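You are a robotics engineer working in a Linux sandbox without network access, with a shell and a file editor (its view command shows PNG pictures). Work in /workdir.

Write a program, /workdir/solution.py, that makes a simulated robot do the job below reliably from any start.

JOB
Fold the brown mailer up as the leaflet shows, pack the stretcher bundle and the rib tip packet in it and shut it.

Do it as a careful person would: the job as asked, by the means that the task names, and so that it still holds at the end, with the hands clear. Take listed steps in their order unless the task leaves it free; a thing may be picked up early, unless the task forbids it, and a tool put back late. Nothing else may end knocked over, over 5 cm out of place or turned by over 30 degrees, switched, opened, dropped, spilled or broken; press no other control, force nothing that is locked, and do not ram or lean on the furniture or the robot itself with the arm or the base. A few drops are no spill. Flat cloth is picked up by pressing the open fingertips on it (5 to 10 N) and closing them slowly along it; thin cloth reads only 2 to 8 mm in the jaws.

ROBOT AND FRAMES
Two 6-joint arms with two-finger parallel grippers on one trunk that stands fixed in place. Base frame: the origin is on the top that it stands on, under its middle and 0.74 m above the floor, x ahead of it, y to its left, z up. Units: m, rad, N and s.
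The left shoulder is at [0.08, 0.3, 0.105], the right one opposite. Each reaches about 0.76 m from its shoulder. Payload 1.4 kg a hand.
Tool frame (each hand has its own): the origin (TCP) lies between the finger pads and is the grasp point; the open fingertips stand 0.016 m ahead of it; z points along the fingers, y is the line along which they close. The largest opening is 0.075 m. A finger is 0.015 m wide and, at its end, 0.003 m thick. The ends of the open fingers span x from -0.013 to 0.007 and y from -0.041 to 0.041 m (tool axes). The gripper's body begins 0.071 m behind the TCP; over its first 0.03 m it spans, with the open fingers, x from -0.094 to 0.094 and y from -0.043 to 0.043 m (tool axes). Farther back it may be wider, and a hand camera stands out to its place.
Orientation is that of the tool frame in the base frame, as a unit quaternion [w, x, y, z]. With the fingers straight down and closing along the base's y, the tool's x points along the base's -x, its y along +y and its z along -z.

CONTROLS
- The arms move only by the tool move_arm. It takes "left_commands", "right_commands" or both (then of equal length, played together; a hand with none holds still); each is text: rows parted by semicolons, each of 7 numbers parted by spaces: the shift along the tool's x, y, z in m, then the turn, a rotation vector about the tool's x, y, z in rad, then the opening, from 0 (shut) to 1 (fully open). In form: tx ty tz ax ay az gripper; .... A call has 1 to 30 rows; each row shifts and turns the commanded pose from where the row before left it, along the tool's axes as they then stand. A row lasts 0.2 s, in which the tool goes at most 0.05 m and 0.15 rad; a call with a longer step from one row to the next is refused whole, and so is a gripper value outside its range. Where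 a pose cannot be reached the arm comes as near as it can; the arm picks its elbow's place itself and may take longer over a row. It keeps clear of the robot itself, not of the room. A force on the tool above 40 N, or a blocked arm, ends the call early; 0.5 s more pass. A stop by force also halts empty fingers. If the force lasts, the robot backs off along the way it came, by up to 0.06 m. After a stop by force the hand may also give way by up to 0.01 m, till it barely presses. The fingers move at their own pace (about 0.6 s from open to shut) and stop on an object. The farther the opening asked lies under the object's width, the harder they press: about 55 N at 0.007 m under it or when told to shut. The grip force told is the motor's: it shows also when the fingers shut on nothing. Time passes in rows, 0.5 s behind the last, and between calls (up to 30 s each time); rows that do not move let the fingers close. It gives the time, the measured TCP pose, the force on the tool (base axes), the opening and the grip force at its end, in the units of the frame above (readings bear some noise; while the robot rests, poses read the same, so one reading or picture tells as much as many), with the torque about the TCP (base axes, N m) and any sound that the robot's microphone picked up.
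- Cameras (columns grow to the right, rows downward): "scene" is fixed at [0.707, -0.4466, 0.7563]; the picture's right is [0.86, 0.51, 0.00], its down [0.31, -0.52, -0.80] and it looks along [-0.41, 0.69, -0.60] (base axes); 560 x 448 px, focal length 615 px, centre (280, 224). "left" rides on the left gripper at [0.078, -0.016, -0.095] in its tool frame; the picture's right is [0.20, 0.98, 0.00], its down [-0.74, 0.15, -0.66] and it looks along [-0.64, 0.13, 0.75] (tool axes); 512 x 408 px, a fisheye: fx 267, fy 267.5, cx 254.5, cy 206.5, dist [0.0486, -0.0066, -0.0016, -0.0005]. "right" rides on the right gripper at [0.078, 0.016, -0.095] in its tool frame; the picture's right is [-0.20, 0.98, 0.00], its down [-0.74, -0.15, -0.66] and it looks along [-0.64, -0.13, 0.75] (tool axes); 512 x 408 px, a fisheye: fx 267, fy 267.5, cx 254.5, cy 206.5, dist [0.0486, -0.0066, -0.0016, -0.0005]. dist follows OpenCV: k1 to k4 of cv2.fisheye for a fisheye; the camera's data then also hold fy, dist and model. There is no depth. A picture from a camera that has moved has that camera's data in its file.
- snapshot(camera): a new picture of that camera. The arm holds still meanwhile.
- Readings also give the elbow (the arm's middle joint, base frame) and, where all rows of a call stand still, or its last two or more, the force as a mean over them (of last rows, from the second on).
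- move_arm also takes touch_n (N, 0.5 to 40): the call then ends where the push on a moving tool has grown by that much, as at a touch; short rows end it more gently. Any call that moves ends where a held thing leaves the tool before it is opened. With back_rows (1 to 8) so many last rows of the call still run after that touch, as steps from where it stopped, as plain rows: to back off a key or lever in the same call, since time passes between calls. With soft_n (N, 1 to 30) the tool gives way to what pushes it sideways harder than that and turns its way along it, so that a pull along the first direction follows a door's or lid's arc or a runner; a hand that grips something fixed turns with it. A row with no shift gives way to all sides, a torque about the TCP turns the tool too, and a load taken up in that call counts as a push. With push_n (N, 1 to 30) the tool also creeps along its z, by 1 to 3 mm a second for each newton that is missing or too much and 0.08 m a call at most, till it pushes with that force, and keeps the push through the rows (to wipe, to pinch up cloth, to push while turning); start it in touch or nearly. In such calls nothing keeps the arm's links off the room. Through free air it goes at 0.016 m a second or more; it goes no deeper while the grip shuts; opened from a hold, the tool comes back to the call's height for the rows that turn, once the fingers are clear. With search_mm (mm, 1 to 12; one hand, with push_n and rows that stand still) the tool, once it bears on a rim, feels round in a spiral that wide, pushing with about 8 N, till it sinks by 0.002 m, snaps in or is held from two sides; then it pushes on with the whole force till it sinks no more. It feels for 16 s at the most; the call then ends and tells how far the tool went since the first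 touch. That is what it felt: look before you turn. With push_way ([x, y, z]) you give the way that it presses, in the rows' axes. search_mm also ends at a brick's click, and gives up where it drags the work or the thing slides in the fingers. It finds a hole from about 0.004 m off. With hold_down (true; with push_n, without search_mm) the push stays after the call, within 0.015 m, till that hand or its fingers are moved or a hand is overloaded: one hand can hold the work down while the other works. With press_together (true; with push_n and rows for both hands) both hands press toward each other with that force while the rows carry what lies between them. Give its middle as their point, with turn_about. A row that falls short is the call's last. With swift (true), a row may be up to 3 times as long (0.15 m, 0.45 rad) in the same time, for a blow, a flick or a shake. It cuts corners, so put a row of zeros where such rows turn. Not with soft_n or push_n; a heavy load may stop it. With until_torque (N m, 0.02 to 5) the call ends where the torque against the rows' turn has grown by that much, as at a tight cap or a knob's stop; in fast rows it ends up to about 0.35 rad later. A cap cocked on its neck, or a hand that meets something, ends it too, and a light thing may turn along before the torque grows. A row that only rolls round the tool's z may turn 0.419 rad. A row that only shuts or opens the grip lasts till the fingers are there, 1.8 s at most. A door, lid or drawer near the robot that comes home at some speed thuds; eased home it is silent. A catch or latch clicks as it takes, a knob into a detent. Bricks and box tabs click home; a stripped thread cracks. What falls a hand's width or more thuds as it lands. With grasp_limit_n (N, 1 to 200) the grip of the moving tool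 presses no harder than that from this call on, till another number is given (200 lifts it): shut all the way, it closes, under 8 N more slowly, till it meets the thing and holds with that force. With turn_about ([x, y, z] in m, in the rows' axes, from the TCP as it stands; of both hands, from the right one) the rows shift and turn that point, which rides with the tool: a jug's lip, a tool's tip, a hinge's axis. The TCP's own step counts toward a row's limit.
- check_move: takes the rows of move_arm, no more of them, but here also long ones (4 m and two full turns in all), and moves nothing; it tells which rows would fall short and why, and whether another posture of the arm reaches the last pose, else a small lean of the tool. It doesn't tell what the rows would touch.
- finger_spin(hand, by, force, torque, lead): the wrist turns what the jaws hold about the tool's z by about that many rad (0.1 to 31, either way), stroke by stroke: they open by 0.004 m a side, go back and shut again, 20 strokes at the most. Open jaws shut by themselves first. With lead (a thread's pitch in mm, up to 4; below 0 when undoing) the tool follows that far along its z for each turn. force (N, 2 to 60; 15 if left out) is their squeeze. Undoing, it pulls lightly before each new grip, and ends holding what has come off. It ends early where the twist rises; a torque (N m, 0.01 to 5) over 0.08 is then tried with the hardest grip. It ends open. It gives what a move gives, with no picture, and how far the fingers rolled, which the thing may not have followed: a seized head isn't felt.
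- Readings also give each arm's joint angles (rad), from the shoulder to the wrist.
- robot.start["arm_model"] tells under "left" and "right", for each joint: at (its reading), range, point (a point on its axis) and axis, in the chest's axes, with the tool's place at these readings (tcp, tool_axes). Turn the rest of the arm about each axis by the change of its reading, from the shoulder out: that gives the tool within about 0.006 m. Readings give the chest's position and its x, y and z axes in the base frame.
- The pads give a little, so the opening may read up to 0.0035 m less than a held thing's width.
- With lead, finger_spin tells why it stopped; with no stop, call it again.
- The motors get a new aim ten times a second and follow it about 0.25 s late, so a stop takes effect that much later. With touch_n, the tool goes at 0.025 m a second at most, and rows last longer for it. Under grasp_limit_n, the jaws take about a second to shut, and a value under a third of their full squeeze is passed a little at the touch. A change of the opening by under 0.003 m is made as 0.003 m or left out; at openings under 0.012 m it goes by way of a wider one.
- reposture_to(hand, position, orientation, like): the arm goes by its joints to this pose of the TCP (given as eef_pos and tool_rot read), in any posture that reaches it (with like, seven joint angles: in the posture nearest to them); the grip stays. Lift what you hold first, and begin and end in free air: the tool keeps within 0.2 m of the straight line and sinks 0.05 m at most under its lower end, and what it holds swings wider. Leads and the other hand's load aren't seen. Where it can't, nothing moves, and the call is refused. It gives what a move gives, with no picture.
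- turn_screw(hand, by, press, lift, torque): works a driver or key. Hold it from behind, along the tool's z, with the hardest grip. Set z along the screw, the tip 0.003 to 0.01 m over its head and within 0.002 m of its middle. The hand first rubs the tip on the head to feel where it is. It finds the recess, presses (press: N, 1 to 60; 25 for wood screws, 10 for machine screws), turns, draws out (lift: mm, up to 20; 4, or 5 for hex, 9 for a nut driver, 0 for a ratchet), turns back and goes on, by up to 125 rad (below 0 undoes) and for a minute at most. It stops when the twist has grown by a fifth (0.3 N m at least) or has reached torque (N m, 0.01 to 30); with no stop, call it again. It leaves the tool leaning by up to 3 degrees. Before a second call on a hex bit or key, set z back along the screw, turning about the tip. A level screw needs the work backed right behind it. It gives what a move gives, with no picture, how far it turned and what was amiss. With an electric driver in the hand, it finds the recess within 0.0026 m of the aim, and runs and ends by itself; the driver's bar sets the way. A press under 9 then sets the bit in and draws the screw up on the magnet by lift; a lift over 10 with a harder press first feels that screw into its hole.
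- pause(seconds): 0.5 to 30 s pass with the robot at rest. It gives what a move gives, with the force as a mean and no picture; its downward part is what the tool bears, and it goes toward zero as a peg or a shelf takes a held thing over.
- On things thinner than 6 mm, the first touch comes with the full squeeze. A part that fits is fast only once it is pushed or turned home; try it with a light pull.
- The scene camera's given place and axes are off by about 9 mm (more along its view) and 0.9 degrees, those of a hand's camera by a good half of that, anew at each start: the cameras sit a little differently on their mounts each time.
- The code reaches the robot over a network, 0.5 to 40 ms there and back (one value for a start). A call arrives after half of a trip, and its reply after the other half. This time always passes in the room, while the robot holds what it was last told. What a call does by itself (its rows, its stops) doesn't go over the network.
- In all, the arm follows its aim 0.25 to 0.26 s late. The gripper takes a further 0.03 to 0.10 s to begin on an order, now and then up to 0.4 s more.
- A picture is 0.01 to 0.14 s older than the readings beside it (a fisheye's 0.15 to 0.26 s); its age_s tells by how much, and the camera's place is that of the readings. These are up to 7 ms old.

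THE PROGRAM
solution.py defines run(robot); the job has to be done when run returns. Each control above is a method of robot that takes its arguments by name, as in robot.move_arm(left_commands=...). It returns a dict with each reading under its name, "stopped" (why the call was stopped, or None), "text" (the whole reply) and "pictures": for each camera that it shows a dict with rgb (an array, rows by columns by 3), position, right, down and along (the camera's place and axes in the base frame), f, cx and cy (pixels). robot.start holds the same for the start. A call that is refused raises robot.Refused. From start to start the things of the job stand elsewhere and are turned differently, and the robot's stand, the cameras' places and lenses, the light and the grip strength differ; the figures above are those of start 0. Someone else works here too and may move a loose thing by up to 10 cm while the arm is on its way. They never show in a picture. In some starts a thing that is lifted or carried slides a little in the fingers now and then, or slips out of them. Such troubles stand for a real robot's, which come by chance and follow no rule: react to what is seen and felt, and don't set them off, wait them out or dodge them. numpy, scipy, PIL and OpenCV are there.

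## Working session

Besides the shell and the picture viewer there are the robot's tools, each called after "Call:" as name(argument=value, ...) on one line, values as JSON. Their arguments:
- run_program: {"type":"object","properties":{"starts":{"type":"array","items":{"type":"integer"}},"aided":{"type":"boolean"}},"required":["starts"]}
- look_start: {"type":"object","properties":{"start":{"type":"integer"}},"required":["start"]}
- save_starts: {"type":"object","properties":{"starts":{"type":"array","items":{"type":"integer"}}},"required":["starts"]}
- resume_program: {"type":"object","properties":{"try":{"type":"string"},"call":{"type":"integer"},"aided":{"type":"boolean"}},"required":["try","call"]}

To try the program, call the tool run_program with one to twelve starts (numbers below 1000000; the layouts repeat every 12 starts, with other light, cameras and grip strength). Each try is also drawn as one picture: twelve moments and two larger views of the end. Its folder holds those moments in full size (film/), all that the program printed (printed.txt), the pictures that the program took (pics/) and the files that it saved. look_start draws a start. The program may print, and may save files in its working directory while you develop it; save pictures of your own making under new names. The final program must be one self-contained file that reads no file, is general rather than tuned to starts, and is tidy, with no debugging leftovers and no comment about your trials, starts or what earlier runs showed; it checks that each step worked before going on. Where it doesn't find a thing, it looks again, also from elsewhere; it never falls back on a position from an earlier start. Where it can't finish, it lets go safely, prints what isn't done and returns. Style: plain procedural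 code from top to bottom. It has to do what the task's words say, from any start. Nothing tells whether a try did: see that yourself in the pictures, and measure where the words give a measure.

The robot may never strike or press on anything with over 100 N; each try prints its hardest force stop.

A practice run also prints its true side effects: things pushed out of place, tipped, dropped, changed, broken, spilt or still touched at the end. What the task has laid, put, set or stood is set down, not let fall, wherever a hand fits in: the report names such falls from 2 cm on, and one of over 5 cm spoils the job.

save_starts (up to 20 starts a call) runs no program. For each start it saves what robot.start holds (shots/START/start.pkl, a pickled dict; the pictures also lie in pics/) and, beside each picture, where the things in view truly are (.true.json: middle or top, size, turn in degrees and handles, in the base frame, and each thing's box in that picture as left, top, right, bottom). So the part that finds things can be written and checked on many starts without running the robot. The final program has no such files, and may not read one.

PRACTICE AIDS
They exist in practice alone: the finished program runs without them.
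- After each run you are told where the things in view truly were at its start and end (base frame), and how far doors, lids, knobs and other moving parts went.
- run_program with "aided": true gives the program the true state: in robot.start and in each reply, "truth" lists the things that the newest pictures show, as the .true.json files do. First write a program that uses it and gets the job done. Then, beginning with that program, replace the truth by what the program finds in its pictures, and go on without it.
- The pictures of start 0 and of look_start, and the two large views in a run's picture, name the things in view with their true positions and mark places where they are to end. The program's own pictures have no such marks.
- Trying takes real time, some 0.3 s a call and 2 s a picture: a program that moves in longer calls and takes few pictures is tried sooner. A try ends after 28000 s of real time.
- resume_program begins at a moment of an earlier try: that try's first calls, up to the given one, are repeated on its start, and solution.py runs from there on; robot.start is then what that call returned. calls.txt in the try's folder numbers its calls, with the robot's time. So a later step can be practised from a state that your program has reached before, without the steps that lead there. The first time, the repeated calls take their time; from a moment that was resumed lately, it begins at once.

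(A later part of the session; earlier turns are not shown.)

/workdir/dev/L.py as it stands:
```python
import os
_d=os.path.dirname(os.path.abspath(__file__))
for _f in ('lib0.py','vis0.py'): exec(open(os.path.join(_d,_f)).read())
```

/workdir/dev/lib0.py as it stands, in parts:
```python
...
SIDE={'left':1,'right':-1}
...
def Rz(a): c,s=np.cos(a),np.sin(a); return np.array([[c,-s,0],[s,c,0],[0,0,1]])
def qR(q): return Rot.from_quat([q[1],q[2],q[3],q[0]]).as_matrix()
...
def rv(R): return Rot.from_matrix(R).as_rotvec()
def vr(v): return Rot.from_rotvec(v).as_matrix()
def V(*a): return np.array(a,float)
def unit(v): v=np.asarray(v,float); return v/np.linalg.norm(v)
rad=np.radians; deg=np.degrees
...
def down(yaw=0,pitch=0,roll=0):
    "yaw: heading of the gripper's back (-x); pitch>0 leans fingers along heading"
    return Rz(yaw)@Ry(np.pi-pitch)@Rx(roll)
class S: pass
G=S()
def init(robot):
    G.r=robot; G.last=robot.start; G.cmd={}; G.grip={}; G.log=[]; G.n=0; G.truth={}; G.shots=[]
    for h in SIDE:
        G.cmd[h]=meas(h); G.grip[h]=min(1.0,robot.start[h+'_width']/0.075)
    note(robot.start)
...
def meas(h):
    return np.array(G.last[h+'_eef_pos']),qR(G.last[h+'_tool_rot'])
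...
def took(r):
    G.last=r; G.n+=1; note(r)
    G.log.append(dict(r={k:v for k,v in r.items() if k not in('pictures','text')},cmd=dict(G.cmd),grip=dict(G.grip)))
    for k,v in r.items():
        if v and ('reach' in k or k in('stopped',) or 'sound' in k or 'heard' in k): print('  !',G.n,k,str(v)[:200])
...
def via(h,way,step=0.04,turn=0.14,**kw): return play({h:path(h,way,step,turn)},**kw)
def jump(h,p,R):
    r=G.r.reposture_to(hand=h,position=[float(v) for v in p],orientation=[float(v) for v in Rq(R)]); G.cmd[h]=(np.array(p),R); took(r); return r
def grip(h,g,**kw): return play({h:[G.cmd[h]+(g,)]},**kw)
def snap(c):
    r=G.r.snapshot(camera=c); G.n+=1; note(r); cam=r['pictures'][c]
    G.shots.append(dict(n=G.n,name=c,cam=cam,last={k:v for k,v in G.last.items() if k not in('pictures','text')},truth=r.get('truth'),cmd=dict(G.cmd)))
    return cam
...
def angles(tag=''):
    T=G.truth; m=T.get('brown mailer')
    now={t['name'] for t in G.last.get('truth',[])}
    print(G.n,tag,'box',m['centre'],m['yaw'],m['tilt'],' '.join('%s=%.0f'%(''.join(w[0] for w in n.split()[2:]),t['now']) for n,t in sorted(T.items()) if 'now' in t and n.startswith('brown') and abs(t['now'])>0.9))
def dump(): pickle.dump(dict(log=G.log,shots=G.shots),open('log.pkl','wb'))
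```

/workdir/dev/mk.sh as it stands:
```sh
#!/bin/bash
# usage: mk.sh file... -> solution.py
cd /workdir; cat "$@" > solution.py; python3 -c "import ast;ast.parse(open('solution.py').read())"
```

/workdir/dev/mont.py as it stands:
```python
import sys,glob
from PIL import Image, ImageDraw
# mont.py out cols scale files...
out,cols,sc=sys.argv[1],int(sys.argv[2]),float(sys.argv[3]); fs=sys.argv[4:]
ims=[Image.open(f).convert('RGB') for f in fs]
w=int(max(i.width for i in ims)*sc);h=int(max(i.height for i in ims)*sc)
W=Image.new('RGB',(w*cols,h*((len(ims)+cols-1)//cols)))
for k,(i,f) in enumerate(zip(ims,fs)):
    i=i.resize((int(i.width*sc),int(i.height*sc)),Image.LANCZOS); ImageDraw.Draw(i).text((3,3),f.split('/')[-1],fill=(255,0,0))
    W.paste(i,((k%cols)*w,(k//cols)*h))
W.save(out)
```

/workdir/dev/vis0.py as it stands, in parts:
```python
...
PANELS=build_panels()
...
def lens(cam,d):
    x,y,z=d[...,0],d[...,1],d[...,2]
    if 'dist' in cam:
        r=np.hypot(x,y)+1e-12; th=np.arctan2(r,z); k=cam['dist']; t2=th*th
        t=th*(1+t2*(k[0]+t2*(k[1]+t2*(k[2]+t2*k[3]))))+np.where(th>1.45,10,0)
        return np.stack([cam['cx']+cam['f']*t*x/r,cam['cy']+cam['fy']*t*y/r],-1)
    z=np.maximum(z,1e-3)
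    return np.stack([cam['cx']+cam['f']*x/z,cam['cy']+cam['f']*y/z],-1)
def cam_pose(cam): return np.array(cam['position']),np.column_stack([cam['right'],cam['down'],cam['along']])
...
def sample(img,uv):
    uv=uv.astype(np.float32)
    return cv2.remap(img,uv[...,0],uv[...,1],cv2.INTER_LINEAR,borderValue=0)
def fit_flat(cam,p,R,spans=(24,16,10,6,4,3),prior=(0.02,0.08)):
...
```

Call:
run_program(starts=[5], aided=true)

```text
start 5: the program ran to its end; ended at 54 s after 71 calls; force stops 0; side effects: none; picture: runs/005_start5/film.png
truly, at the start (base frame, m): brown mailer middle [0.166, 0.118, 0.002], turned 87.0 degrees; stretcher bundle middle [0.071, 0.634, 0.018], turned 77.0 degrees; brown mailer inside top [0.162, 0.118, 0.003], turned 87.0 degrees; rib tip packet middle [0.034, 0.496, 0.019], turned -12.0 degrees; brown mailer right front ear middle [0.258, 0.234, 0.002], turned to -0.0 degrees (shut 90.0, open 0.0); brown mailer right inner wall middle [0.178, 0.319, 0.002], turned to 0.0 degrees (shut 90.0, open 0.0); brown mailer right wall top middle [0.176, 0.285, 0.002], turned to 0.0 degrees (shut 90.0, open 0.0); brown mailer right outer wall middle [0.174, 0.25, 0.002], turned to -0.0 degrees (shut 90.0, open 0.0); brown mailer front wall middle [0.251, 0.113, 0.002], turned to 0.0 degrees (shut 90.0, open 0.0); brown mailer right back ear middle [0.09, 0.244, 0.002], turned to 0.0 degrees (shut 90.0, open 0.0); brown mailer left inner wall middle [0.154, -0.084, 0.002], turned to 0.0 degrees (shut 90.0, open 0.0); brown mailer left front ear middle [0.243, -0.008, 0.002], turned to -0.0 degrees (shut 90.0, open 0.0); brown mailer left wall top middle [0.156, -0.049, 0.002], turned to 0.0 degrees (shut 90.0, open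 0.0); brown mailer back wall middle [0.081, 0.123, 0.002], turned to -0.0 degrees (shut 90.0, open 0.0); brown mailer left outer wall middle [0.158, -0.015, 0.002], turned to -0.0 degrees (shut 90.0, open 0.0); brown mailer right lid wing middle [0.004, 0.24, 0.002], turned to 0.0 degrees (shut 90.0, open 0.0)
truly, at the end (base frame, m): brown mailer middle [0.203, 0.054, 0.002], turned 83.0 degrees; stretcher bundle middle [0.071, 0.634, 0.018], turned 77.0 degrees; brown mailer inside top [0.199, 0.055, 0.003], turned 83.0 degrees; rib tip packet middle [0.034, 0.496, 0.019], turned -12.0 degrees; brown mailer left front ear middle [0.271, -0.076, 0.002], turned to 0.0 degrees (shut 90.0, open 0.0); brown mailer left outer wall middle [0.187, -0.077, 0.002], turned to 0.0 degrees (shut 90.0, open 0.0); brown mailer front wall middle [0.288, 0.044, 0.002], turned to 0.1 degrees (shut 90.0, open 0.0); brown mailer left wall top middle [0.182, -0.112, 0.002], turned to 0.0 degrees (shut 90.0, open 0.0); brown mailer right front ear middle [0.302, 0.164, 0.002], turned to 0.0 degrees (shut 90.0, open 0.0); brown mailer right outer wall middle [0.22, 0.186, 0.002], turned to 0.0 degrees (shut 90.0, open 0.0); brown mailer left inner wall middle [0.178, -0.146, 0.002], turned to 0.0 degrees (shut 90.0, open 0.0); brown mailer right wall top middle [0.224, 0.22, 0.002], turned to -0.0 degrees (shut 90.0, open 0.0); brown mailer back wall middle [0.118, 0.065, 0.002], turned to -0.0 degrees (shut 90.0, open 0.0); brown mailer right back ear middle [0.135, 0.185, 0.002], turned to 0.2 degrees (shut 90.0, open 0.0); brown mailer left back ear middle [0.104, -0.056, 0.002], turned to 0.0 degrees (shut 90.0, open 0.0); brown mailer right inner wall middle [0.228, 0.254, 0.002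], turned to -0.0 degrees (shut 90.0, open 0.0)
truly, parts that move: brown mailer right front ear turns from 90 (shut) to 0 (open) degrees: -0 at the start, -0 to -0 on the way, 0 at the end; brown mailer right inner wall turns from 90 (shut) to 0 (open) degrees: 0 at the start, 0 to 0 on the way, -0 at the end; brown mailer right wall top turns from 90 (shut) to 0 (open) degrees: 0 at the start, 0 to 0 on the way, -0 at the end; brown mailer right outer wall turns from 90 (shut) to 0 (open) degrees: -0 at the start, -0 to 0.2 on the way, 0 at the end; brown mailer front wall turns from 90 (shut) to 0 (open) degrees: 0 at the start, 0 to 0.1 on the way, 0.1 at the end; brown mailer right back ear turns from 90 (shut) to 0 (open) degrees: 0 at the start, 0 to 0.2 on the way, 0.2 at the end; brown mailer left inner wall turns from 90 (shut) to 0 (open) degrees: 0 at the start, 0 to 0 on the way, 0 at the end; brown mailer left front ear turns from 90 (shut) to 0 (open) degrees: -0 at the start, -0 to -0 on the way, 0 at the end
 0.1 -0.  -0.1] F [0.5, 0.1, 0.4] w 0.0
34  l p [214 165  63] err [-0.3  0.6  1.4] [ 0.1 -0.  -0.1] F [-0.8, 2.3, -0.1] w 0.0
35  l p [215 164  63] err [ 1.1 -0.5  3.3] [-0.3 -0.4 -0.1] F [1.9, -0.4, 1.0] w 0.0
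36  l p [215 163  61] err [ 1.3 -0.6  3.2] [-0.3 -0.4 -0.1] F [0.0, 0.8, 1.3] w 0.0
37  l p [215 163  59] err [ 1.2 -0.7  3.4] [-0.4 -0.5 -0.1] F [2.0, -1.3, 1.3] w 0.0
38  l p [215 164  58] err [ 1.3 -0.3  4.4] [-0.3 -0.4 -0.1] F [1.0, 0.0, 1.5] w 0.0
39  l p [170 116  37] err [-0.1 -3.8  3. ] [-0.8 -0.2  0.2] F [1.5, -0.8, 1.8] w 0.0
40  l p [171 117  33] err [ 0.7 -3.3  3.2] [-0.8 -0.2  0.3] F [1.1, -1.5, 2.8] w 0.0
41  l p [169 118  29] err [-0.6 -2.4  3. ] [-0.6 -0.2  0.2] F [-1.3, 1.5, -0.4] w 0.0
42  l p [170 116  26] err [ 0.2 -3.7  4.1] [-0.8 -0.2  0.3] F [0.6, 0.2, 1.7] w 0.0
43  l p [170 117  22] err [ 0.2 -2.9  3.6] [-0.6 -0.2  0.4] F [-0.4, -0.1, 2.1] w 0.0
44  l p [170 117  21] err [ 0.5 -3.2  7. ] [-0.8 -0.2  0.4] F [-1.0, 0.2, 5.4] w 0.0
45  l p [170 117  21] err [ 0.3 -3.3 10.7] [-0.8 -0.2  0.2] F [0.1, -0.8, 10.5] w 0.0
46  l p [170 117  20] err [ 0.4 -3.2 14.5] [-0.8 -0.2  0.4] F [-1.6, -2.2, 13.6] w 0.0
47  l p [170 117  20] err [ 0.3 -3.1 18.1] [-0.8 -0.2  0.4] F [-0.9, -3.2, 17.5] w 0.0
48  l p [170 117  20] err [ 0.2 -3.2 21.8] [-0.8 -0.2  0.4] F [0.3, -1.8, 20.5] w 0.0
50  l p [170 115  19] err [-9.6 14.9 21.4] [2.4 1.7 0.1] F [-2.6, 3.8, 17.7] w 0.0
50  box [0.166, 0.118, 0.002] 87.0 0 
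51  l p [171 114  19] err [-18.7  33.7  21.1] [6.4 4.2 0.1] F [-2.7, 5.6, 13.6] w 0.0
51  box [0.166, 0.118, 0.002] 87.0 0 
52  l p [174 108  19] err [-26.2  48.4  20.9] [10.5  6.2  0. ] F [-3.5, 7.8, 10.9] w 0.0
52  box [0.168, 0.114, 0.002] 86.0 0 
53  l p [185  87  19] err [-25.3  47.4  21.4] [10.4  5.8  0. ] F [-3.0, 8.1, 8.8] w 0.0
53  box [0.178, 0.097, 0.002] 85.0 0 
54  l p [197  65  20] err [-22.6  44.8  21.5] [ 9.3  5.2 -0. ] F [-2.7, 8.0, 10.0] w 0.0
54  box [0.189, 0.078, 0.002] 84.0 0 
55  l p [210  43  20] err [-20.4  42.8  22. ] [8.7 4.8 0. ] F [-3.6, 7.7, 12.2] w 0.0
55  box [0.2, 0.06, 0.002] 83.0 0 
57  l p [230   6  40] err [-0.2  5.5 -8.3] [1.5 0.5 0.1] F [-1.1, 2.2, -2.3] w 0.0
58  l p [250  98  70] err [-0.3 -2.2  0.5] [0.5 0.  0.2] F [3.3, -1.1, 0.4] w 0.0749
59  r p [250 -83  72] err [-0.5 -2.6  2.3] [ 0.4  0.2 -0.9] F [0.7, -0.2, 0.1] w 0.0749
63  r p [250 -79  69] err [-0.4  1.4 -1.1] [-0.3  0.5  0.7] F [1.4, 1.9, 0.2] w 0.0745
67  r p [250 -81  71] err [-0.2 -1.3  0.8] [ 0.3 -0.  -1. ] F [-1.2, -2.8, -0.9] w 0.0749
```

```bash
cd /workdir; sed -n 1,26p runs/005_start5/printed.txt | cut -c1-100; python3 dev/mont.py pics/m.png 4 0.9 $(ls runs/005_start5/pics/*.png | grep -v 000_ | head -12)
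```

```text
2  l p [160 147  50] err [-0.2 -3.  -0.3] [-0.1  0.7  0.7] F [3.2, -3.7, 0.7] w 0.0749
11  l p [219 166  58] err [-1.  -3.8 -2.1] [ 0.3  0.2 -0.2] F [0.3, -0.8, -0.4] w 0.0
12  l p [221 168  58] err [-1.4 -2.2 -2.1] [0.2 0.3 0. ] F [2.2, -4.3, 0.5] w 0.0
13  l p [221 169  58] err [-2.7 -1.1 -2.2] [0.4 0.4 0. ] F [-0.1, -0.7, -1.3] w 0.0
14  l p [222 170  58] err [-3.5 -0.1 -2.1] [0.3 0.2 0. ] F [-0.8, -0.7, -0.5] w 0.0
15  l p [222 170  58] err [-1.9 -0.3 -1.9] [ 0.3  0.2 -0.1] F [0.2, -0.6, -1.7] w 0.0
16  l p [222 169  58] err [-0.2 -0.8 -2. ] [ 0.3  0.2 -0.2] F [1.6, -0.9, 0.6] w 0.0
17  l p [222 169  58] err [ 1.5 -1.3 -1.5] [ 0.3  0.1 -0.1] F [2.8, -1.1, 0.5] w 0.0
18  l p [220 169  59] err [ 2.1 -0.8 -0.9] [ 0.1 -0.  -0.1] F [3.3, -1.6, 1.2] w 0.0
19  l p [218 169  59] err [ 2.1 -0.8 -0.6] [-0.  -0.1 -0.1] F [4.0, -3.5, 0.6] w 0.0
20  l p [217 169  60] err [ 3.1 -0.6 -0.3] [-0.  -0.1 -0.1] F [2.7, -0.7, 0.3] w 0.0
21  l p [216 170  60] err [ 2.5 -1.5  0.1] [-0.  -0.1 -0.1] F [2.5, -1.3, 0.0] w 0.0
22  l p [216 171  60] err [ 2.  -3.  -0.5] [ 0.1 -0.   0. ] F [2.3, -1.2, 0.4] w 0.0
23  l p [215 173  59] err [ 1.4 -3.  -1. ] [0.1 0.1 0. ] F [2.1, -2.3, 0.7] w 0.0
24  l p [215 172  59] err [ 0.9 -1.5 -1.1] [ 0.1  0.1 -0.1] F [0.3, 0.1, -0.6] w 0.0
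25  l p [215 172  59] err [ 0.6  0.2 -1. ] [ 0.1  0.1 -0.2] F [1.1, -0.6, -0.3] w 0.0
26  l p [214 172  59] err [ 0.1  1.5 -1.2] [ 0.1 -0.  -0.1] F [0.0, 1.4, -0.6] w 0.0
27  l p [213 170  59] err [-0.6  2.5 -1.3] [ 0.1 -0.  -0.1] F [-0.1, 2.2, -0.8] w 0.0
28  l p [212 169  58] err [-1.6  2.7 -1.9] [ 0.3  0.1 -0.1] F [-1.0, 2.9, -1.0] w 0.0
29  l p [212 167  59] err [-1.7  3.1 -1.2] [ 0.1  0.1 -0.1] F [-2.1, 4.8, -2.2] w 0.0
30  l p [213 166  60] err [-0.7  2.4 -2. ] [ 0.1 -0.  -0.1] F [0.3, 0.9, -1.3] w 0.0
31  l p [214 166  61] err [-0.3  1.9 -2.6] [ 0.1 -0.  -0.1] F [-1.5, 2.3, 0.1] w 0.0
32  l p [213 165  64] err [-0.6  1.  -2.2] [ 0.1 -0.  -0.1] F [0.4, 1.8, -2.2] w 0.0
33  l p [214 165  64] err [-0.5  0.8 -0.3] [ 0.1 -0.  -0.1] F [0.5, 0.1, 0.4] w 0.0
34  l p [214 165  63] err [-0.3  0.6  1.4] [ 0.1 -0.  -0.1] F [-0.8, 2.3, -0.1] w 0.0
35  l p [215 164  63] err [ 1.1 -0.5  3.3] [-0.3 -0.4 -0.1] F [1.9, -0.4, 1.0] w 0.0
```

View /workdir/pics/m.png

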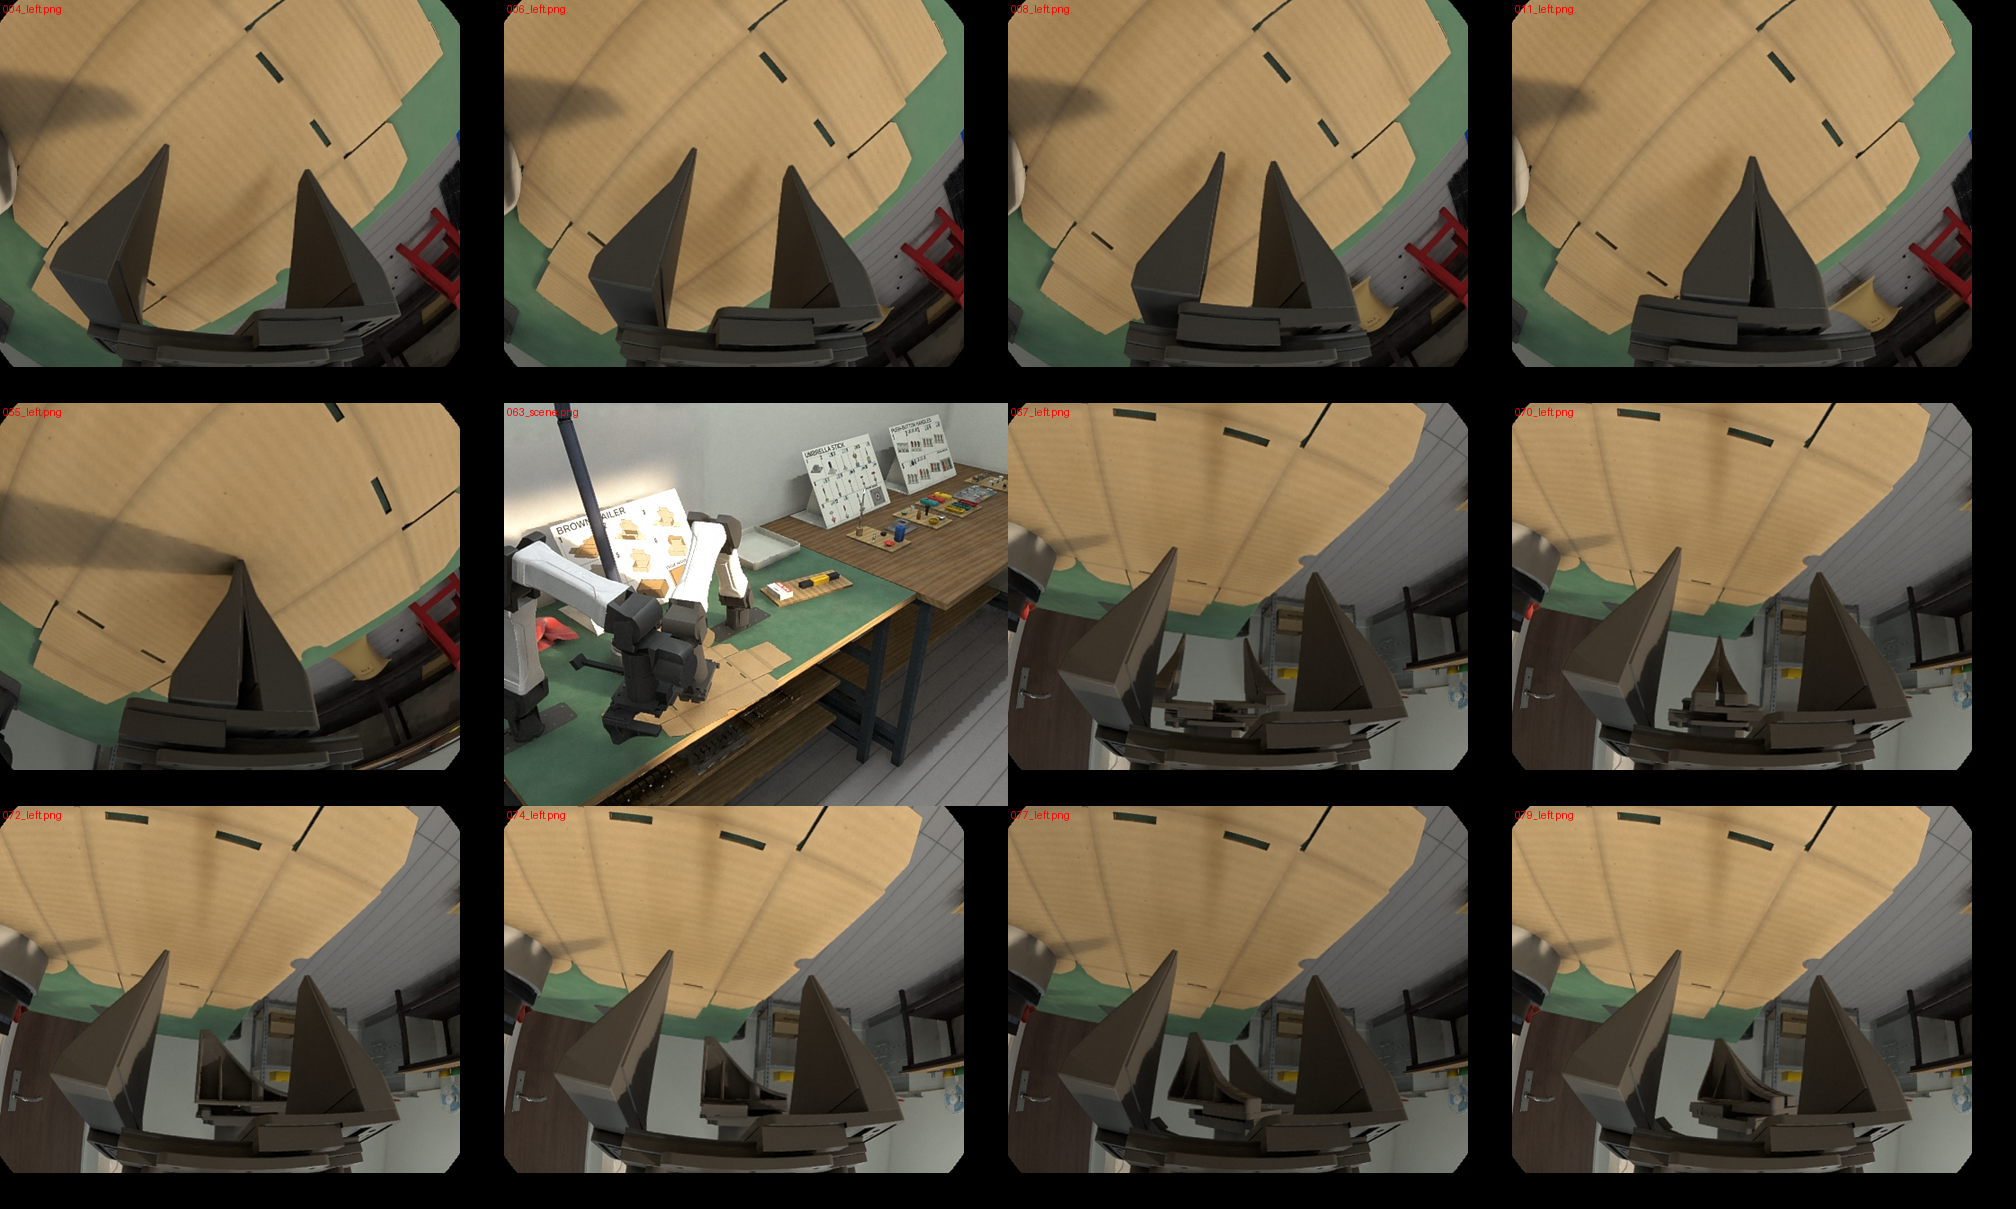

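```bash
cd /workdir/dev; cat > r5.py <<'EOF'
from L import *
L=pickle.load(open('../runs/005_start5/log.pkl','rb')); S=L['shots']
def gam(im): return np.clip(255*(im/255.)**0.5*1.2,0,255).astype(np.uint8)
def plane(cam,p,R,o,a,b,ra,rb,res=0.0003):
    A,B=np.meshgrid(np.arange(ra[0],ra[1],res),np.arange(rb[0],rb[1],res))
    im=gam(sample(cam['rgb'].astype(np.float32),lens(cam,(o+A[...,None]*a+B[...,None]*b-p)@R)))
    for v in np.arange(-0.2,0.2,0.02):
        cv2.line(im,(int((v-ra[0])/res),0),(int((v-ra[0])/res),2000),(255,0,0) if abs(v)<1e-6 else (0,0,255),1)
        cv2.line(im,(0,int((v-rb[0])/res)),(2000,int((v-rb[0])/res)),(255,0,0) if abs(v)<1e-6 else (0,0,255),1)
    return im
ims=[]
for i,ax,off in ((6,1,0),(7,1,0),(9,0,0)):
    s=S[i]; cam=s['cam']; p,R=cam_pose(cam); tp=np.array(s['last']['right_eef_pos']); tR=qR(s['last']['right_tool_rot'])
    ims.append(plane(cam,p,R,tp,tR[:,ax],tR[:,2],(-0.1,0.08),(-0.1,0.04)))
top=np.hstack(ims)
ims=[]
for i in (0,3):
    s=S[i]; cam=s['cam']; p,R=cam_pose(cam); tp=np.array(s['last']['left_eef_pos']); tR=qR(s['last']['left_tool_rot'])
    ims.append(plane(cam,p,R,tp+0.007*tR[:,0],tR[:,1],tR[:,2],(-0.09,0.09),(-0.1,0.04)))
ims.append(ims[0]*0)
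bot=np.hstack(ims); w=min(top.shape[1],bot.shape[1])
cv2.imwrite('../pics/m.png',np.vstack([top[:,:w],bot[:,:w]])[...,::-1])
EOF
python3 r5.py
```

```text
(no output)
```

View /workdir/pics/m.png

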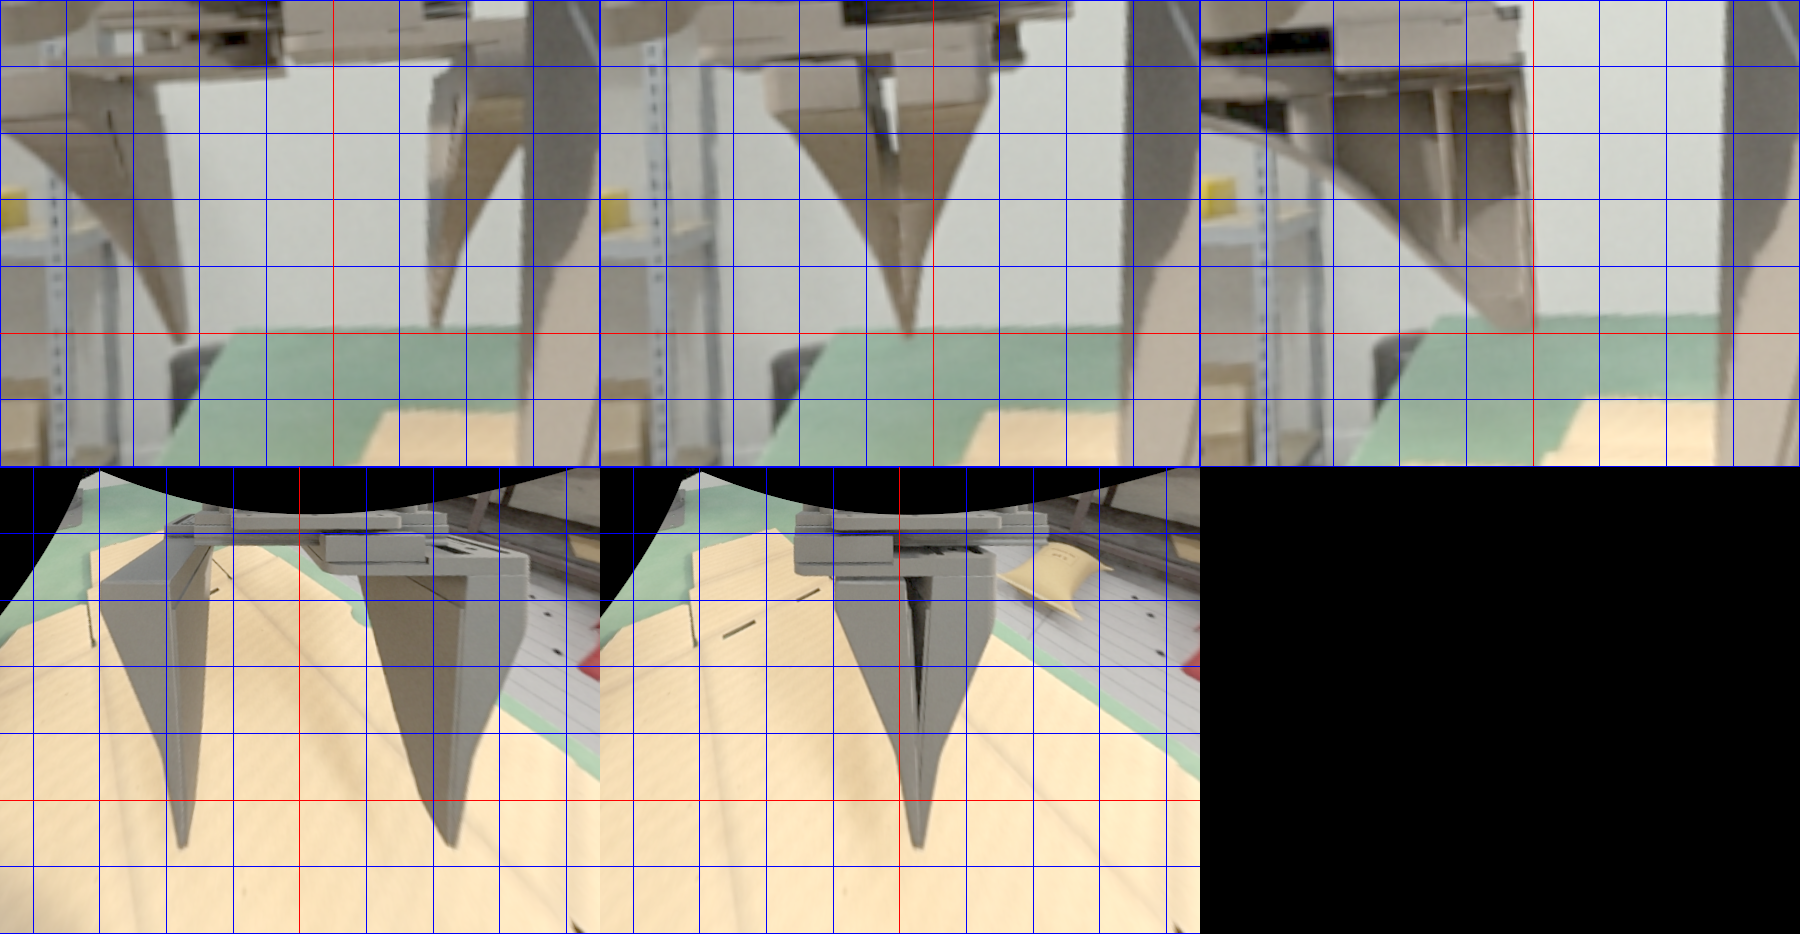

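```bash
cd /workdir/dev; cat > r6.py <<'EOF'
from L import *
from scipy.optimize import least_squares
L=pickle.load(open('../runs/005_start5/log.pkl','rb')); S=L['shots']
def unlens(cam,uv):
    x=(uv[...,0]-cam['cx'])/cam['f']; y=(uv[...,1]-cam['cy'])/cam['fy']; t=np.hypot(x,y); k=cam['dist']; th=t.copy()
    for _ in range(8): t2=th*th; th=t/(1+t2*(k[0]+t2*(k[1]+t2*(k[2]+t2*k[3]))))
    return np.stack([np.sin(th)*x/t,np.sin(th)*y/t,np.cos(th)],-1)
tips=[];cont=[]
for s in S[:4]:
    cam=s['cam']; g=cv2.resize(cam['rgb'][...,0],None,fx=4,fy=4,interpolation=cv2.INTER_CUBIC)
    m=(g<112).astype(np.uint8); m[:600]=0; m[1250:]=0; m[:,:200]=0;m[:,1750:]=0
    cs=sorted([c[:,0] for c in cv2.findContours(m,cv2.RETR_EXTERNAL,cv2.CHAIN_APPROX_NONE)[0] if cv2.contourArea(c)>15000],key=lambda c:c[:,0].mean())
    cs=[(c+0.5)/4-0.5 for c in cs]; cont.append(cs)
    tips.append([c[c[:,1]<c[:,1].min()+0.6].mean(0) for c in cs]); print(s['last']['left_width'],tips[-1])
s=S[0]; p,R=cam_pose(s['cam']); tp=np.array(s['last']['left_eef_pos']); tR=qR(s['last']['left_tool_rot']); mp=tR.T@(p-tp); mR=tR.T@R; cam=s['cam']
def f(x):
    r=[]
    for s,t in zip(S[:3],tips):
        w=s['last']['left_width']/2+x[3]
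        for sg,uv in zip((-1,1),t): r+=list(lens(cam,(V(0.005,sg*w,0.0158)-mp-x[:3])@mR)-uv)
    return r
o=least_squares(f,np.zeros(4)); print(o.x*1000,np.round(o.fun,2),mp)
c0=mp+o.x[:3]; w=S[0]['last']['left_width']/2
for sg,c,t in zip((-1,1),cont[0],tips[0]):
    i=np.argmin(np.linalg.norm(c-t,axis=1))
    for dr in (1,-1):
        q=c[(i+dr*np.arange(0,420,30))%len(c)]; d=unlens(cam,q)@mR.T
        outer=(q[-1,0]-t[0])*sg>30
        lam=(0.007-c0[0])/d[:,0] if outer else (sg*w-c0[1])/d[:,1]
        P=c0+lam[:,None]*d; P[:,1]=P[:,1]*sg-w
        print(sg,'outer' if outer else 'inner',(P*1000).round(1).tolist())
EOF
python3 r6.py
```

```text
0.0749 [array([183.875, 159.575]), array([341.625     , 187.82236842])]
0.05 [array([210.375     , 163.83653846]), array([319.625     , 183.33653846])]
0.0248 [array([236.875     , 168.29166667]), array([295.125     , 178.80357143])]
0.0 [array([266.875    , 173.4076087])]
[-4.51140764 -3.95015253  5.61766596  1.80527973] [ 0.06  0.3   0.22 -0.25 -0.17  0.15 -0.23 -0.15  0.03  0.07  0.12 -0.16] [ 0.07729371 -0.01578595 -0.09487627]
-1 outer [[7.0, 1.3, 13.1], [7.0, 2.9, 7.4], [7.0, 4.1, 1.2], [7.0, 5.1, -4.2], [7.0, 6.1, -9.3], [7.0, 7.1, -14.0], [7.0, 8.8, -17.9], [7.0, 10.2, -21.5], [7.0, 11.7, -25.0], [7.0, 13.0, -28.2], [7.0, 14.5, -31.7], [7.0, 15.9, -34.9], [7.0, 17.2, -37.9], [7.0, 18.5, -41.0]]
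-1 inner [[11.6, 0.0, 5.9], [2.3, 0.0, 16.3], [-2.4, 0.0, 17.0], [-6.8, 0.0, 16.8], [-9.6, 0.0, 14.3], [-11.8, 0.0, 11.1], [-13.8, 0.0, 7.7], [-16.3, 0.0, 5.0], [-18.7, 0.0, 2.3], [-21.0, 0.0, -0.6], [-22.0, 0.0, -4.6], [-24.1, 0.0, -7.6], [-26.1, 0.0, -10.5], [-26.7, 0.0, -14.6]]
1 inner [[6.9, 0.0, 12.7], [1.4, 0.0, 15.0], [-3.7, 0.0, 15.0], [-7.0, 0.0, 12.9], [-9.9, 0.0, 10.2], [-12.3, 0.0, 7.0], [-15.1, 0.0, 4.3], [-17.6, 0.0, 1.3], [-19.9, 0.0, -1.9], [-22.1, 0.0, -5.0], [-24.5, 0.0, -8.0], [-26.8, 0.0, -11.1], [-28.9, 0.0, -14.3], [-31.4, 0.0, -17.2]]
1 outer [[7.0, -0.1, 12.6], [7.0, 2.1, 8.7], [7.0, 3.2, 3.3], [7.0, 4.2, -1.8], [7.0, 4.9, -6.7], [7.0, 5.9, -11.2], [7.0, 7.1, -15.4], [7.0, 8.8, -19.5], [7.0, 10.5, -23.4], [7.0, 12.1, -27.2], [7.0, 17.2, -24.3], [7.0, 23.5, -20.0], [7.0, 30.2, -15.3], [7.0, 36.5, -9.8]]
```

```bash
cd /workdir/dev; cat >> vis0.py <<'EOF'
FINGER=np.array([(7,15,-33),(7,6.6,-14),(7,3.7,1),(7,2.4,9),(6,1.9,14.5),(5,1.2,15.9),(4,0.3,15.6),(-4,0,15.3),(-9.5,0,11),(-13,0,6.8),(-21,0,-3),(-30,0,-15.5)])/1000
def mount_of(cam,tool):
    p,R=cam_pose(cam); return tool[1].T@(p-tool[0]),tool[1].T@R
def fit_mount(cam,mount,width):
    "camera place in the tool frame, from the outline of the open fingers"
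    img=np.log(cv2.GaussianBlur(cam['rgb'].astype(np.float32).max(2),(0,0),0.8)+15)
    P=[];T=[];sgn=[]
    for sg in (-1,1):
        F=FINGER*[1,sg,1]+[0,sg*width/2,0]
        for a,b in zip(F[:-1],F[1:]):
            n=int(np.clip(np.linalg.norm(b-a)/0.003,2,5))
            for i in range(n): P.append(a+(b-a)*(i+0.5)/n); T.append(unit(b-a)); sgn.append(sg)
    P,T,sgn=np.array(P),np.array(T),np.array(sgn); p0,R0=mount
    uv=lens(cam,(P-p0)@R0); t=lens(cam,(P+1e-4*T-p0)@R0)-uv; t/=np.linalg.norm(t,axis=1)[:,None]
    n=np.column_stack([-t[:,1],t[:,0]])*sgn[:,None]
    g=np.arange(-0.012,0.0121,0.001); D=np.stack(np.meshgrid(g,g,g[::3]*1.5),-1).reshape(-1,3)@R0.T
    uv=lens(cam,(P[None]-p0-D[:,None])@R0)
    score=np.clip(sample(img,uv+2*n)-sample(img,uv-2*n),-0.1,0.35).mean(1)
    p=p0+D[score.argmax()]; R=R0
    for span in (4,3,2,2):
        uv=lens(cam,(P-p)@R); s=np.arange(-span-1,span+1.01,0.25); prof=np.exp(sample(img,uv[:,None]+s[None,:,None]*n[:,None]))
        g=prof[:,8:]-prof[:,:-8]; j=g.argmax(1); w0=(g.max(1)>8)*1.0; tg=uv+s[4:-4][j][:,None]*n
        for it in range(3):
            f=lambda d:((lens(cam,(P-p-d[:3])@(vr(d[3:])@R))-tg)*n).sum(1)
            r=f(np.zeros(6)); J=np.column_stack([(f(e*1e-5)-r)/1e-5 for e in np.eye(6)])
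            w=w0/(1+(r/0.7)**2); W=np.diag([1/0.005**2]*3+[1/0.003**2]*3)
            d=-np.linalg.solve(J.T@(J*w[:,None])+W,J.T@(w*r)+W@np.r_[p-p0,rv(R@R0.T)])
            p=p+d[:3]; R=vr(d[3:])@R
    G.dbg=(lens(cam,(P-p)@R),r*w0)
    return (p,R),np.mean((np.abs(r)<1)*w0)
EOF
cat > r7.py <<'EOF'
from L import *
ims=[];D={'left':[],'right':[]};RS=[]
for s in range(12):
  st=pickle.load(open(f'../shots/{s}/start.pkl','rb'))
  for h in ('left','right'):
    cam=st['pictures'][h]; m0=mount_of(cam,(np.array(st[h+'_eef_pos']),qR(st[h+'_tool_rot'])))
    m,q=fit_mount(cam,m0,st[h+'_width']); D[h].append(np.r_[(m[0]-m0[0])*1000,deg(rv(m[1]@m0[1].T)),q])
    if h=='left': RS.append(G.dbg[1])
    im=cv2.resize(cam['rgb'],None,fx=2,fy=2,interpolation=cv2.INTER_CUBIC)
    for uv in G.dbg[0]: cv2.circle(im,tuple((uv*2+0.5).round().astype(int)),1,(255,0,0),-1)
    ims.append(im[280:480,280:760])
for h in D: print(np.round(D[h],1)); print(np.mean(D[h],0).round(1),np.std(D[h],0).round(1))
print(np.median(RS,0).round(1))
W=np.vstack([np.hstack(ims[i*2:i*2+2]) for i in (1,8,10)])
cv2.imwrite('../pics/m.png',W[...,::-1])
EOF
python3 r7.py
```

```text
[[-2.8  1.9 -1.4 -0.1 -0.   0.1  1. ]
 [ 0.8  3.1 -5.2  0.1 -0.1 -0.1  1. ]
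 [-4.   2.4 -1.6  0.  -0.1 -0.1  1. ]
 [-5.4  2.9 -0.8  0.1 -0.  -0.   1. ]
 [ 4.5 -2.  -1.5 -0.  -0.   0.   1. ]
 [-4.4 -3.1  4.8  0.2 -0.  -0.1  0.9]
 [ 4.9 -0.1  1.2 -0.   0.   0.   0.9]
 [-4.5  3.4  4.5  0.2 -0.1 -0.2  0.8]
 [-1.6 -0.6  3.6 -0.  -0.   0.   0.9]
 [ 2.2  4.1 -3.3  0.1 -0.  -0.1  1. ]
 [-2.8 -1.7  6.2 -0.1 -0.   0.1  1. ]
 [ 3.4  1.9  2.9 -0.1  0.   0.1  0.8]]
[-0.8  1.   0.8  0.  -0.  -0.   0.9] [3.6 2.3 3.4 0.1 0.  0.1 0.1]
[[-4.4  5.7  5.4 -0.3 -0.   0.2  0.8]
 [ 8.2  4.8 -0.4  0.1 -0.  -0.1  1. ]
 [ 3.5  2.2 -2.6  0.  -0.  -0.1  1. ]
 [ 2.8 -1.3  1.2  0.1 -0.  -0.1  1. ]
 [ 1.  -6.8 -6.6 -0.1 -0.1  0.1  1. ]
 [ 1.4 -2.5  4.3 -0.2 -0.   0.1  1. ]
 [-2.4  2.5  0.4 -0.1 -0.1  0.   1. ]
 [ 6.5  2.6 -8.6 -0.  -0.1  0.   1. ]
 [-6.1 -6.1  1.2  0.  -0.   0.   1. ]
 [-6.8  8.5  2.6 -0.1 -0.  -0.   1. ]
 [-3.7  5.1  1.9 -0.1 -0.1  0.   1. ]
 [ 6.9 -6.  -0.2 -0.2  0.   0.1  0.9]]
[ 0.6  0.7 -0.1 -0.1 -0.   0.   1. ] [5.  4.9 3.9 0.1 0.  0.1 0.1]
[ 0.5  0.4  0.2  0.  -0.1 -0.1 -0.3 -0.3 -0.5 -0.5 -0.5 -0.5 -0.5 -0.2
  0.2  0.3 -0.1 -0.5 -0.4 -0.3 -0.5 -0.5 -0.1 -0.3 -0.5 -0.3 -0.5 -0.2
 -0.   0.   0.2  0.2  0.5  0.2  0.2  0.  -0.  -0.  -0.   0.1  0.  -0.
 -0.1  0.   0.2 -0.  -0.2  0.   0.2  0.1 -0.  -0.   0.  -0.3  0.   0.1
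  0.2 -0.1 -0.1  0.1  0.   0.1 -0.   0.   0.   0. ]
```

View /workdir/pics/m.png

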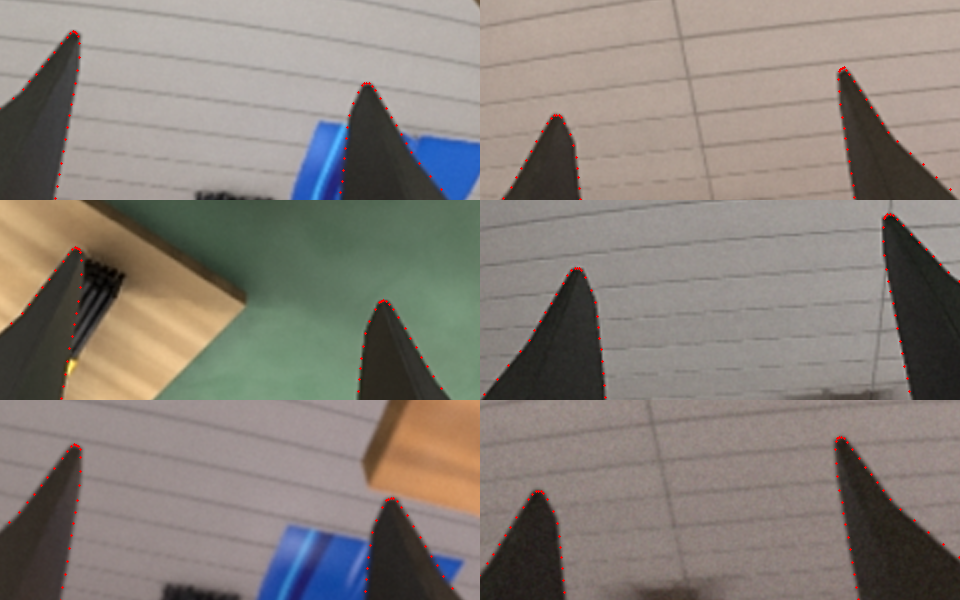

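```bash
cd /workdir
cat > dev/aid.py <<'EOF'
TIP=V(0.004,0,0.015)
def box_truth():
    m=G.truth['brown mailer']; c=V(*m['centre'][:2],0); th=rad(m['yaw']-90)
    return c,Rz(th)
def mounts():
    G.mount={}; G.corr={h:(np.zeros(3),np.eye(3)) for h in SIDE}
    for h in SIDE:
        cam=G.r.start['pictures'].get(h)
        G.mount[h],q=fit_mount(cam,mount_of(cam,meas(h)),G.last[h+'_width'])
def save_state(name): pickle.dump(dict(mount=G.mount,corr=G.corr,cmd=G.cmd,grip=G.grip,truth=G.truth),open(name,'wb'))
def load_state(path): G.__dict__.update(pickle.load(open(path,'rb')))
def tool(h):
    p,R=meas(h); return p+G.corr[h][0],G.corr[h][1]@R
def locate(h,spans=(40,30,24,16,10,6,4,3,3)):
    cam=snap(h); c,Rb=box_truth(); tp,tR=tool(h); mp,mR=G.mount[h]
    p,R,n,e=fit_flat(cam,Rb.T@(tp+tR@mp-c),Rb.T@tR@mR,spans)
    tR=Rb@R@mR.T; tp=c+Rb@p-tR@mp; p0,R0=meas(h); G.corr[h]=(tp-p0,tR@R0.T)
    print(G.n,'locate',h,n,round(e,2),(G.corr[h][0]*1000).round(1),deg(rv(G.corr[h][1])).round(1))
def W(h,tip,R,g=None,pt=TIP):
    c,Rb=G.box; R=Rb@R; p=c+Rb@(np.array(tip)/1000)-R@pt
    w=(p-G.corr[h][0],G.corr[h][1].T@R)
    return w if g is None else w+(g,)
def tipat(h,pt=TIP):
    c,Rb=G.box; p,R=tool(h); return (Rb.T@(p+R@pt-c)*1000).round(1)
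def st(h,tag=''):
    angles('%s %s tip %s F %s'%(tag,h[0],tipat(h),G.last[h+'_contact_force']))
def D(yaw=0,pitch=0,roll=0): return down(rad(yaw),rad(pitch),rad(roll))
EOF
cat > dev/e3.py <<'EOF'
def run(robot):
    init(robot); mounts(); G.box=box_truth(); l,r='left','right'
    try:
        jump(l,V(0.25,0.5,0.12),D(40)); jump(l,*W(l,(130,60,60),D(0)))
        jump(r,*W(r,(-10,-70,60),D(70))); locate(r)
        via(r,[W(r,(-10,-70,15),D(70),0),W(r,(-10,-70,-10),D(70))],step=0.01); st(r)
        grip(l,0); locate(l)
        via(l,[W(l,(130,60,10),D(0))],step=0.02); locate(l); st(l)
        via(l,[W(l,(130,60,-3),D(0))],step=0.005); st(l)
        for x in (120,112,106):
            via(l,[W(l,(x,60,-3),D(0))],step=0.005); st(l)
        for z in (2,6,10,15,20):
            via(l,[W(l,(106,60,z),D(0))],step=0.005); st(l)
        snap(l)
        for x,z in ((95,25),(85,30)):
            via(l,[W(l,(x,60,z),D(0))],step=0.005); st(l)
        snap(l)
        for x in (70,55,40,25,10):
            via(l,[W(l,(x,60,30),D(0))],step=0.005); st(l,'push')
            via(l,[W(l,(105,60,15),D(0))],step=0.02); st(l,'back')
            took(robot.pause(seconds=5)); st(l,'wait')
        snap(l); snap('scene'); snap(r)
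        save_state('state.pkl')
    finally: dump()
EOF
dev/mk.sh dev/lib0.py dev/vis0.py dev/aid.py dev/e3.py
```

```text
(no output)
```

Call:
run_program(starts=[8], aided=true)

```text
start 8: the program crashed; ended at 3 s after 3 calls; force stops 0; side effects: none; picture: runs/006_start8/film.png
truly, at the start (base frame, m): brown mailer middle [0.236, 0.198, 0.002], turned 77.0 degrees; stretcher bundle middle [0.196, 0.577, 0.018], turned 160.0 degrees; brown mailer inside top [0.232, 0.199, 0.003], turned 77.0 degrees; rib tip packet middle [0.329, 0.523, 0.019], turned 71.0 degrees; goods board middle [0.238, 0.56, 0.005], turned 68.0 degrees; white tray middle [-0.145, 0.665, 0.015], turned 90.0 degrees; brown mailer right lid wing middle [0.097, 0.347, 0.002], turned to 0.0 degrees (shut 90.0, open 0.0); brown mailer right inner wall middle [0.283, 0.395, 0.002], turned to 0.0 degrees (shut 90.0, open 0.0); brown mailer right back ear middle [0.182, 0.336, 0.002], turned to 0.0 degrees (shut 90.0, open 0.0); brown mailer right wall top middle [0.275, 0.361, 0.002], turned to 0.0 degrees (shut 90.0, open 0.0); short shaft middle [0.035, 1.025, 0.097], turned 90.0 degrees; brown mailer right outer wall middle [0.267, 0.327, 0.002], turned to -0.0 degrees (shut 90.0, open 0.0); brown mailer left inner wall middle [0.19, 0.002, 0.002], turned to 0.0 degrees (shut 90.0, open 0.0); buffer spring middle [0.1, 1.025, 0.022], turned 90.0 degrees; red rosette middle [0.165, 1.025, 0.021], turned 90.0 degrees; brown mailer left front ear middle [0.29, 0.061, 0.002], turned to -0.0 degrees (shut 90.0, open 0.0)
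truly, at the end (base frame, m): brown mailer middle [0.236, 0.198, 0.002], turned 77.0 degrees; stretcher bundle middle [0.196, 0.577, 0.018], turned 160.0 degrees; brown mailer inside top [0.232, 0.199, 0.003], turned 77.0 degrees; rib tip packet middle [0.329, 0.523, 0.019], turned 71.0 degrees; brown mailer front wall middle [0.319, 0.179, 0.002], turned to 0.0 degrees (shut 90.0, open 0.0); brown mailer right front ear middle [0.346, 0.297, 0.002], turned to -0.0 degrees (shut 90.0, open 0.0); brown mailer right outer wall middle [0.267, 0.327, 0.002], turned to -0.0 degrees (shut 90.0, open 0.0); brown mailer right wall top middle [0.275, 0.361, 0.002], turned to 0.0 degrees (shut 90.0, open 0.0); brown mailer left front ear middle [0.29, 0.061, 0.002], turned to -0.0 degrees (shut 90.0, open 0.0); brown mailer right inner wall middle [0.283, 0.395, 0.002], turned to 0.0 degrees (shut 90.0, open 0.0); brown mailer right back ear middle [0.182, 0.336, 0.002], turned to 0.0 degrees (shut 90.0, open 0.0); brown mailer back wall middle [0.153, 0.218, 0.002], turned to -0.0 degrees (shut 90.0, open 0.0); brown mailer left outer wall middle [0.206, 0.07, 0.002], turned to -0.0 degrees (shut 90.0, open 0.0); brown mailer left wall top middle [0.197, 0.036, 0.002], turned to 0.0 degrees (shut 90.0, open 0.0); brown mailer left back ear middle [0.126, 0.1, 0.002], turned to 0.0 degrees (shut 90.0, open 0.0); brown mailer left inner wall middle [0.19, 0.002, 0.002], turned to 0.0 degrees (shut 90.0, open 0.0)
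truly, parts that move: brown mailer right lid wing turns from 90 (shut) to 0 (open) degrees: 0 at the start, 0 to 0 on the way, 0 at the end; brown mailer right inner wall turns from 90 (shut) to 0 (open) degrees: 0 at the start, 0 to 0 on the way, 0 at the end; brown mailer right back ear turns from 90 (shut) to 0 (open) degrees: 0 at the start, 0 to 0 on the way, 0 at the end; brown mailer right wall top turns from 90 (shut) to 0 (open) degrees: 0 at the start, 0 to 0 on the way, 0 at the end; brown mailer right outer wall turns from 90 (shut) to 0 (open) degrees: -0 at the start, -0 to -0 on the way, -0 at the end; brown mailer left inner wall turns from 90 (shut) to 0 (open) degrees: 0 at the start, 0 to 0 on the way, 0 at the end; brown mailer left front ear turns from 90 (shut) to 0 (open) degrees: -0 at the start, -0 to -0 on the way, -0 at the end; brown mailer right front ear turns from 90 (shut) to 0 (open) degrees: -0 at the start, -0 to -0 on the way, -0 at the end
Traceback (most recent call last):
  File "solution.py", line 253, in run
    jump(r,*W(r,(-10,-70,60),D(70))); locate(r)
    ~~~~^^^^^^^^^^^^^^^^^^^^^^^^^^^^
  File "solution.py", line 91, in jump
    r=G.r.reposture_to(hand=h,position=[float(v) for v in p],orientation=[float(v) for v in Rq(R)]); G.cmd[h]=(np.array(p),R); took(r); return r
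Refused: it found no way there; nothing moved
```

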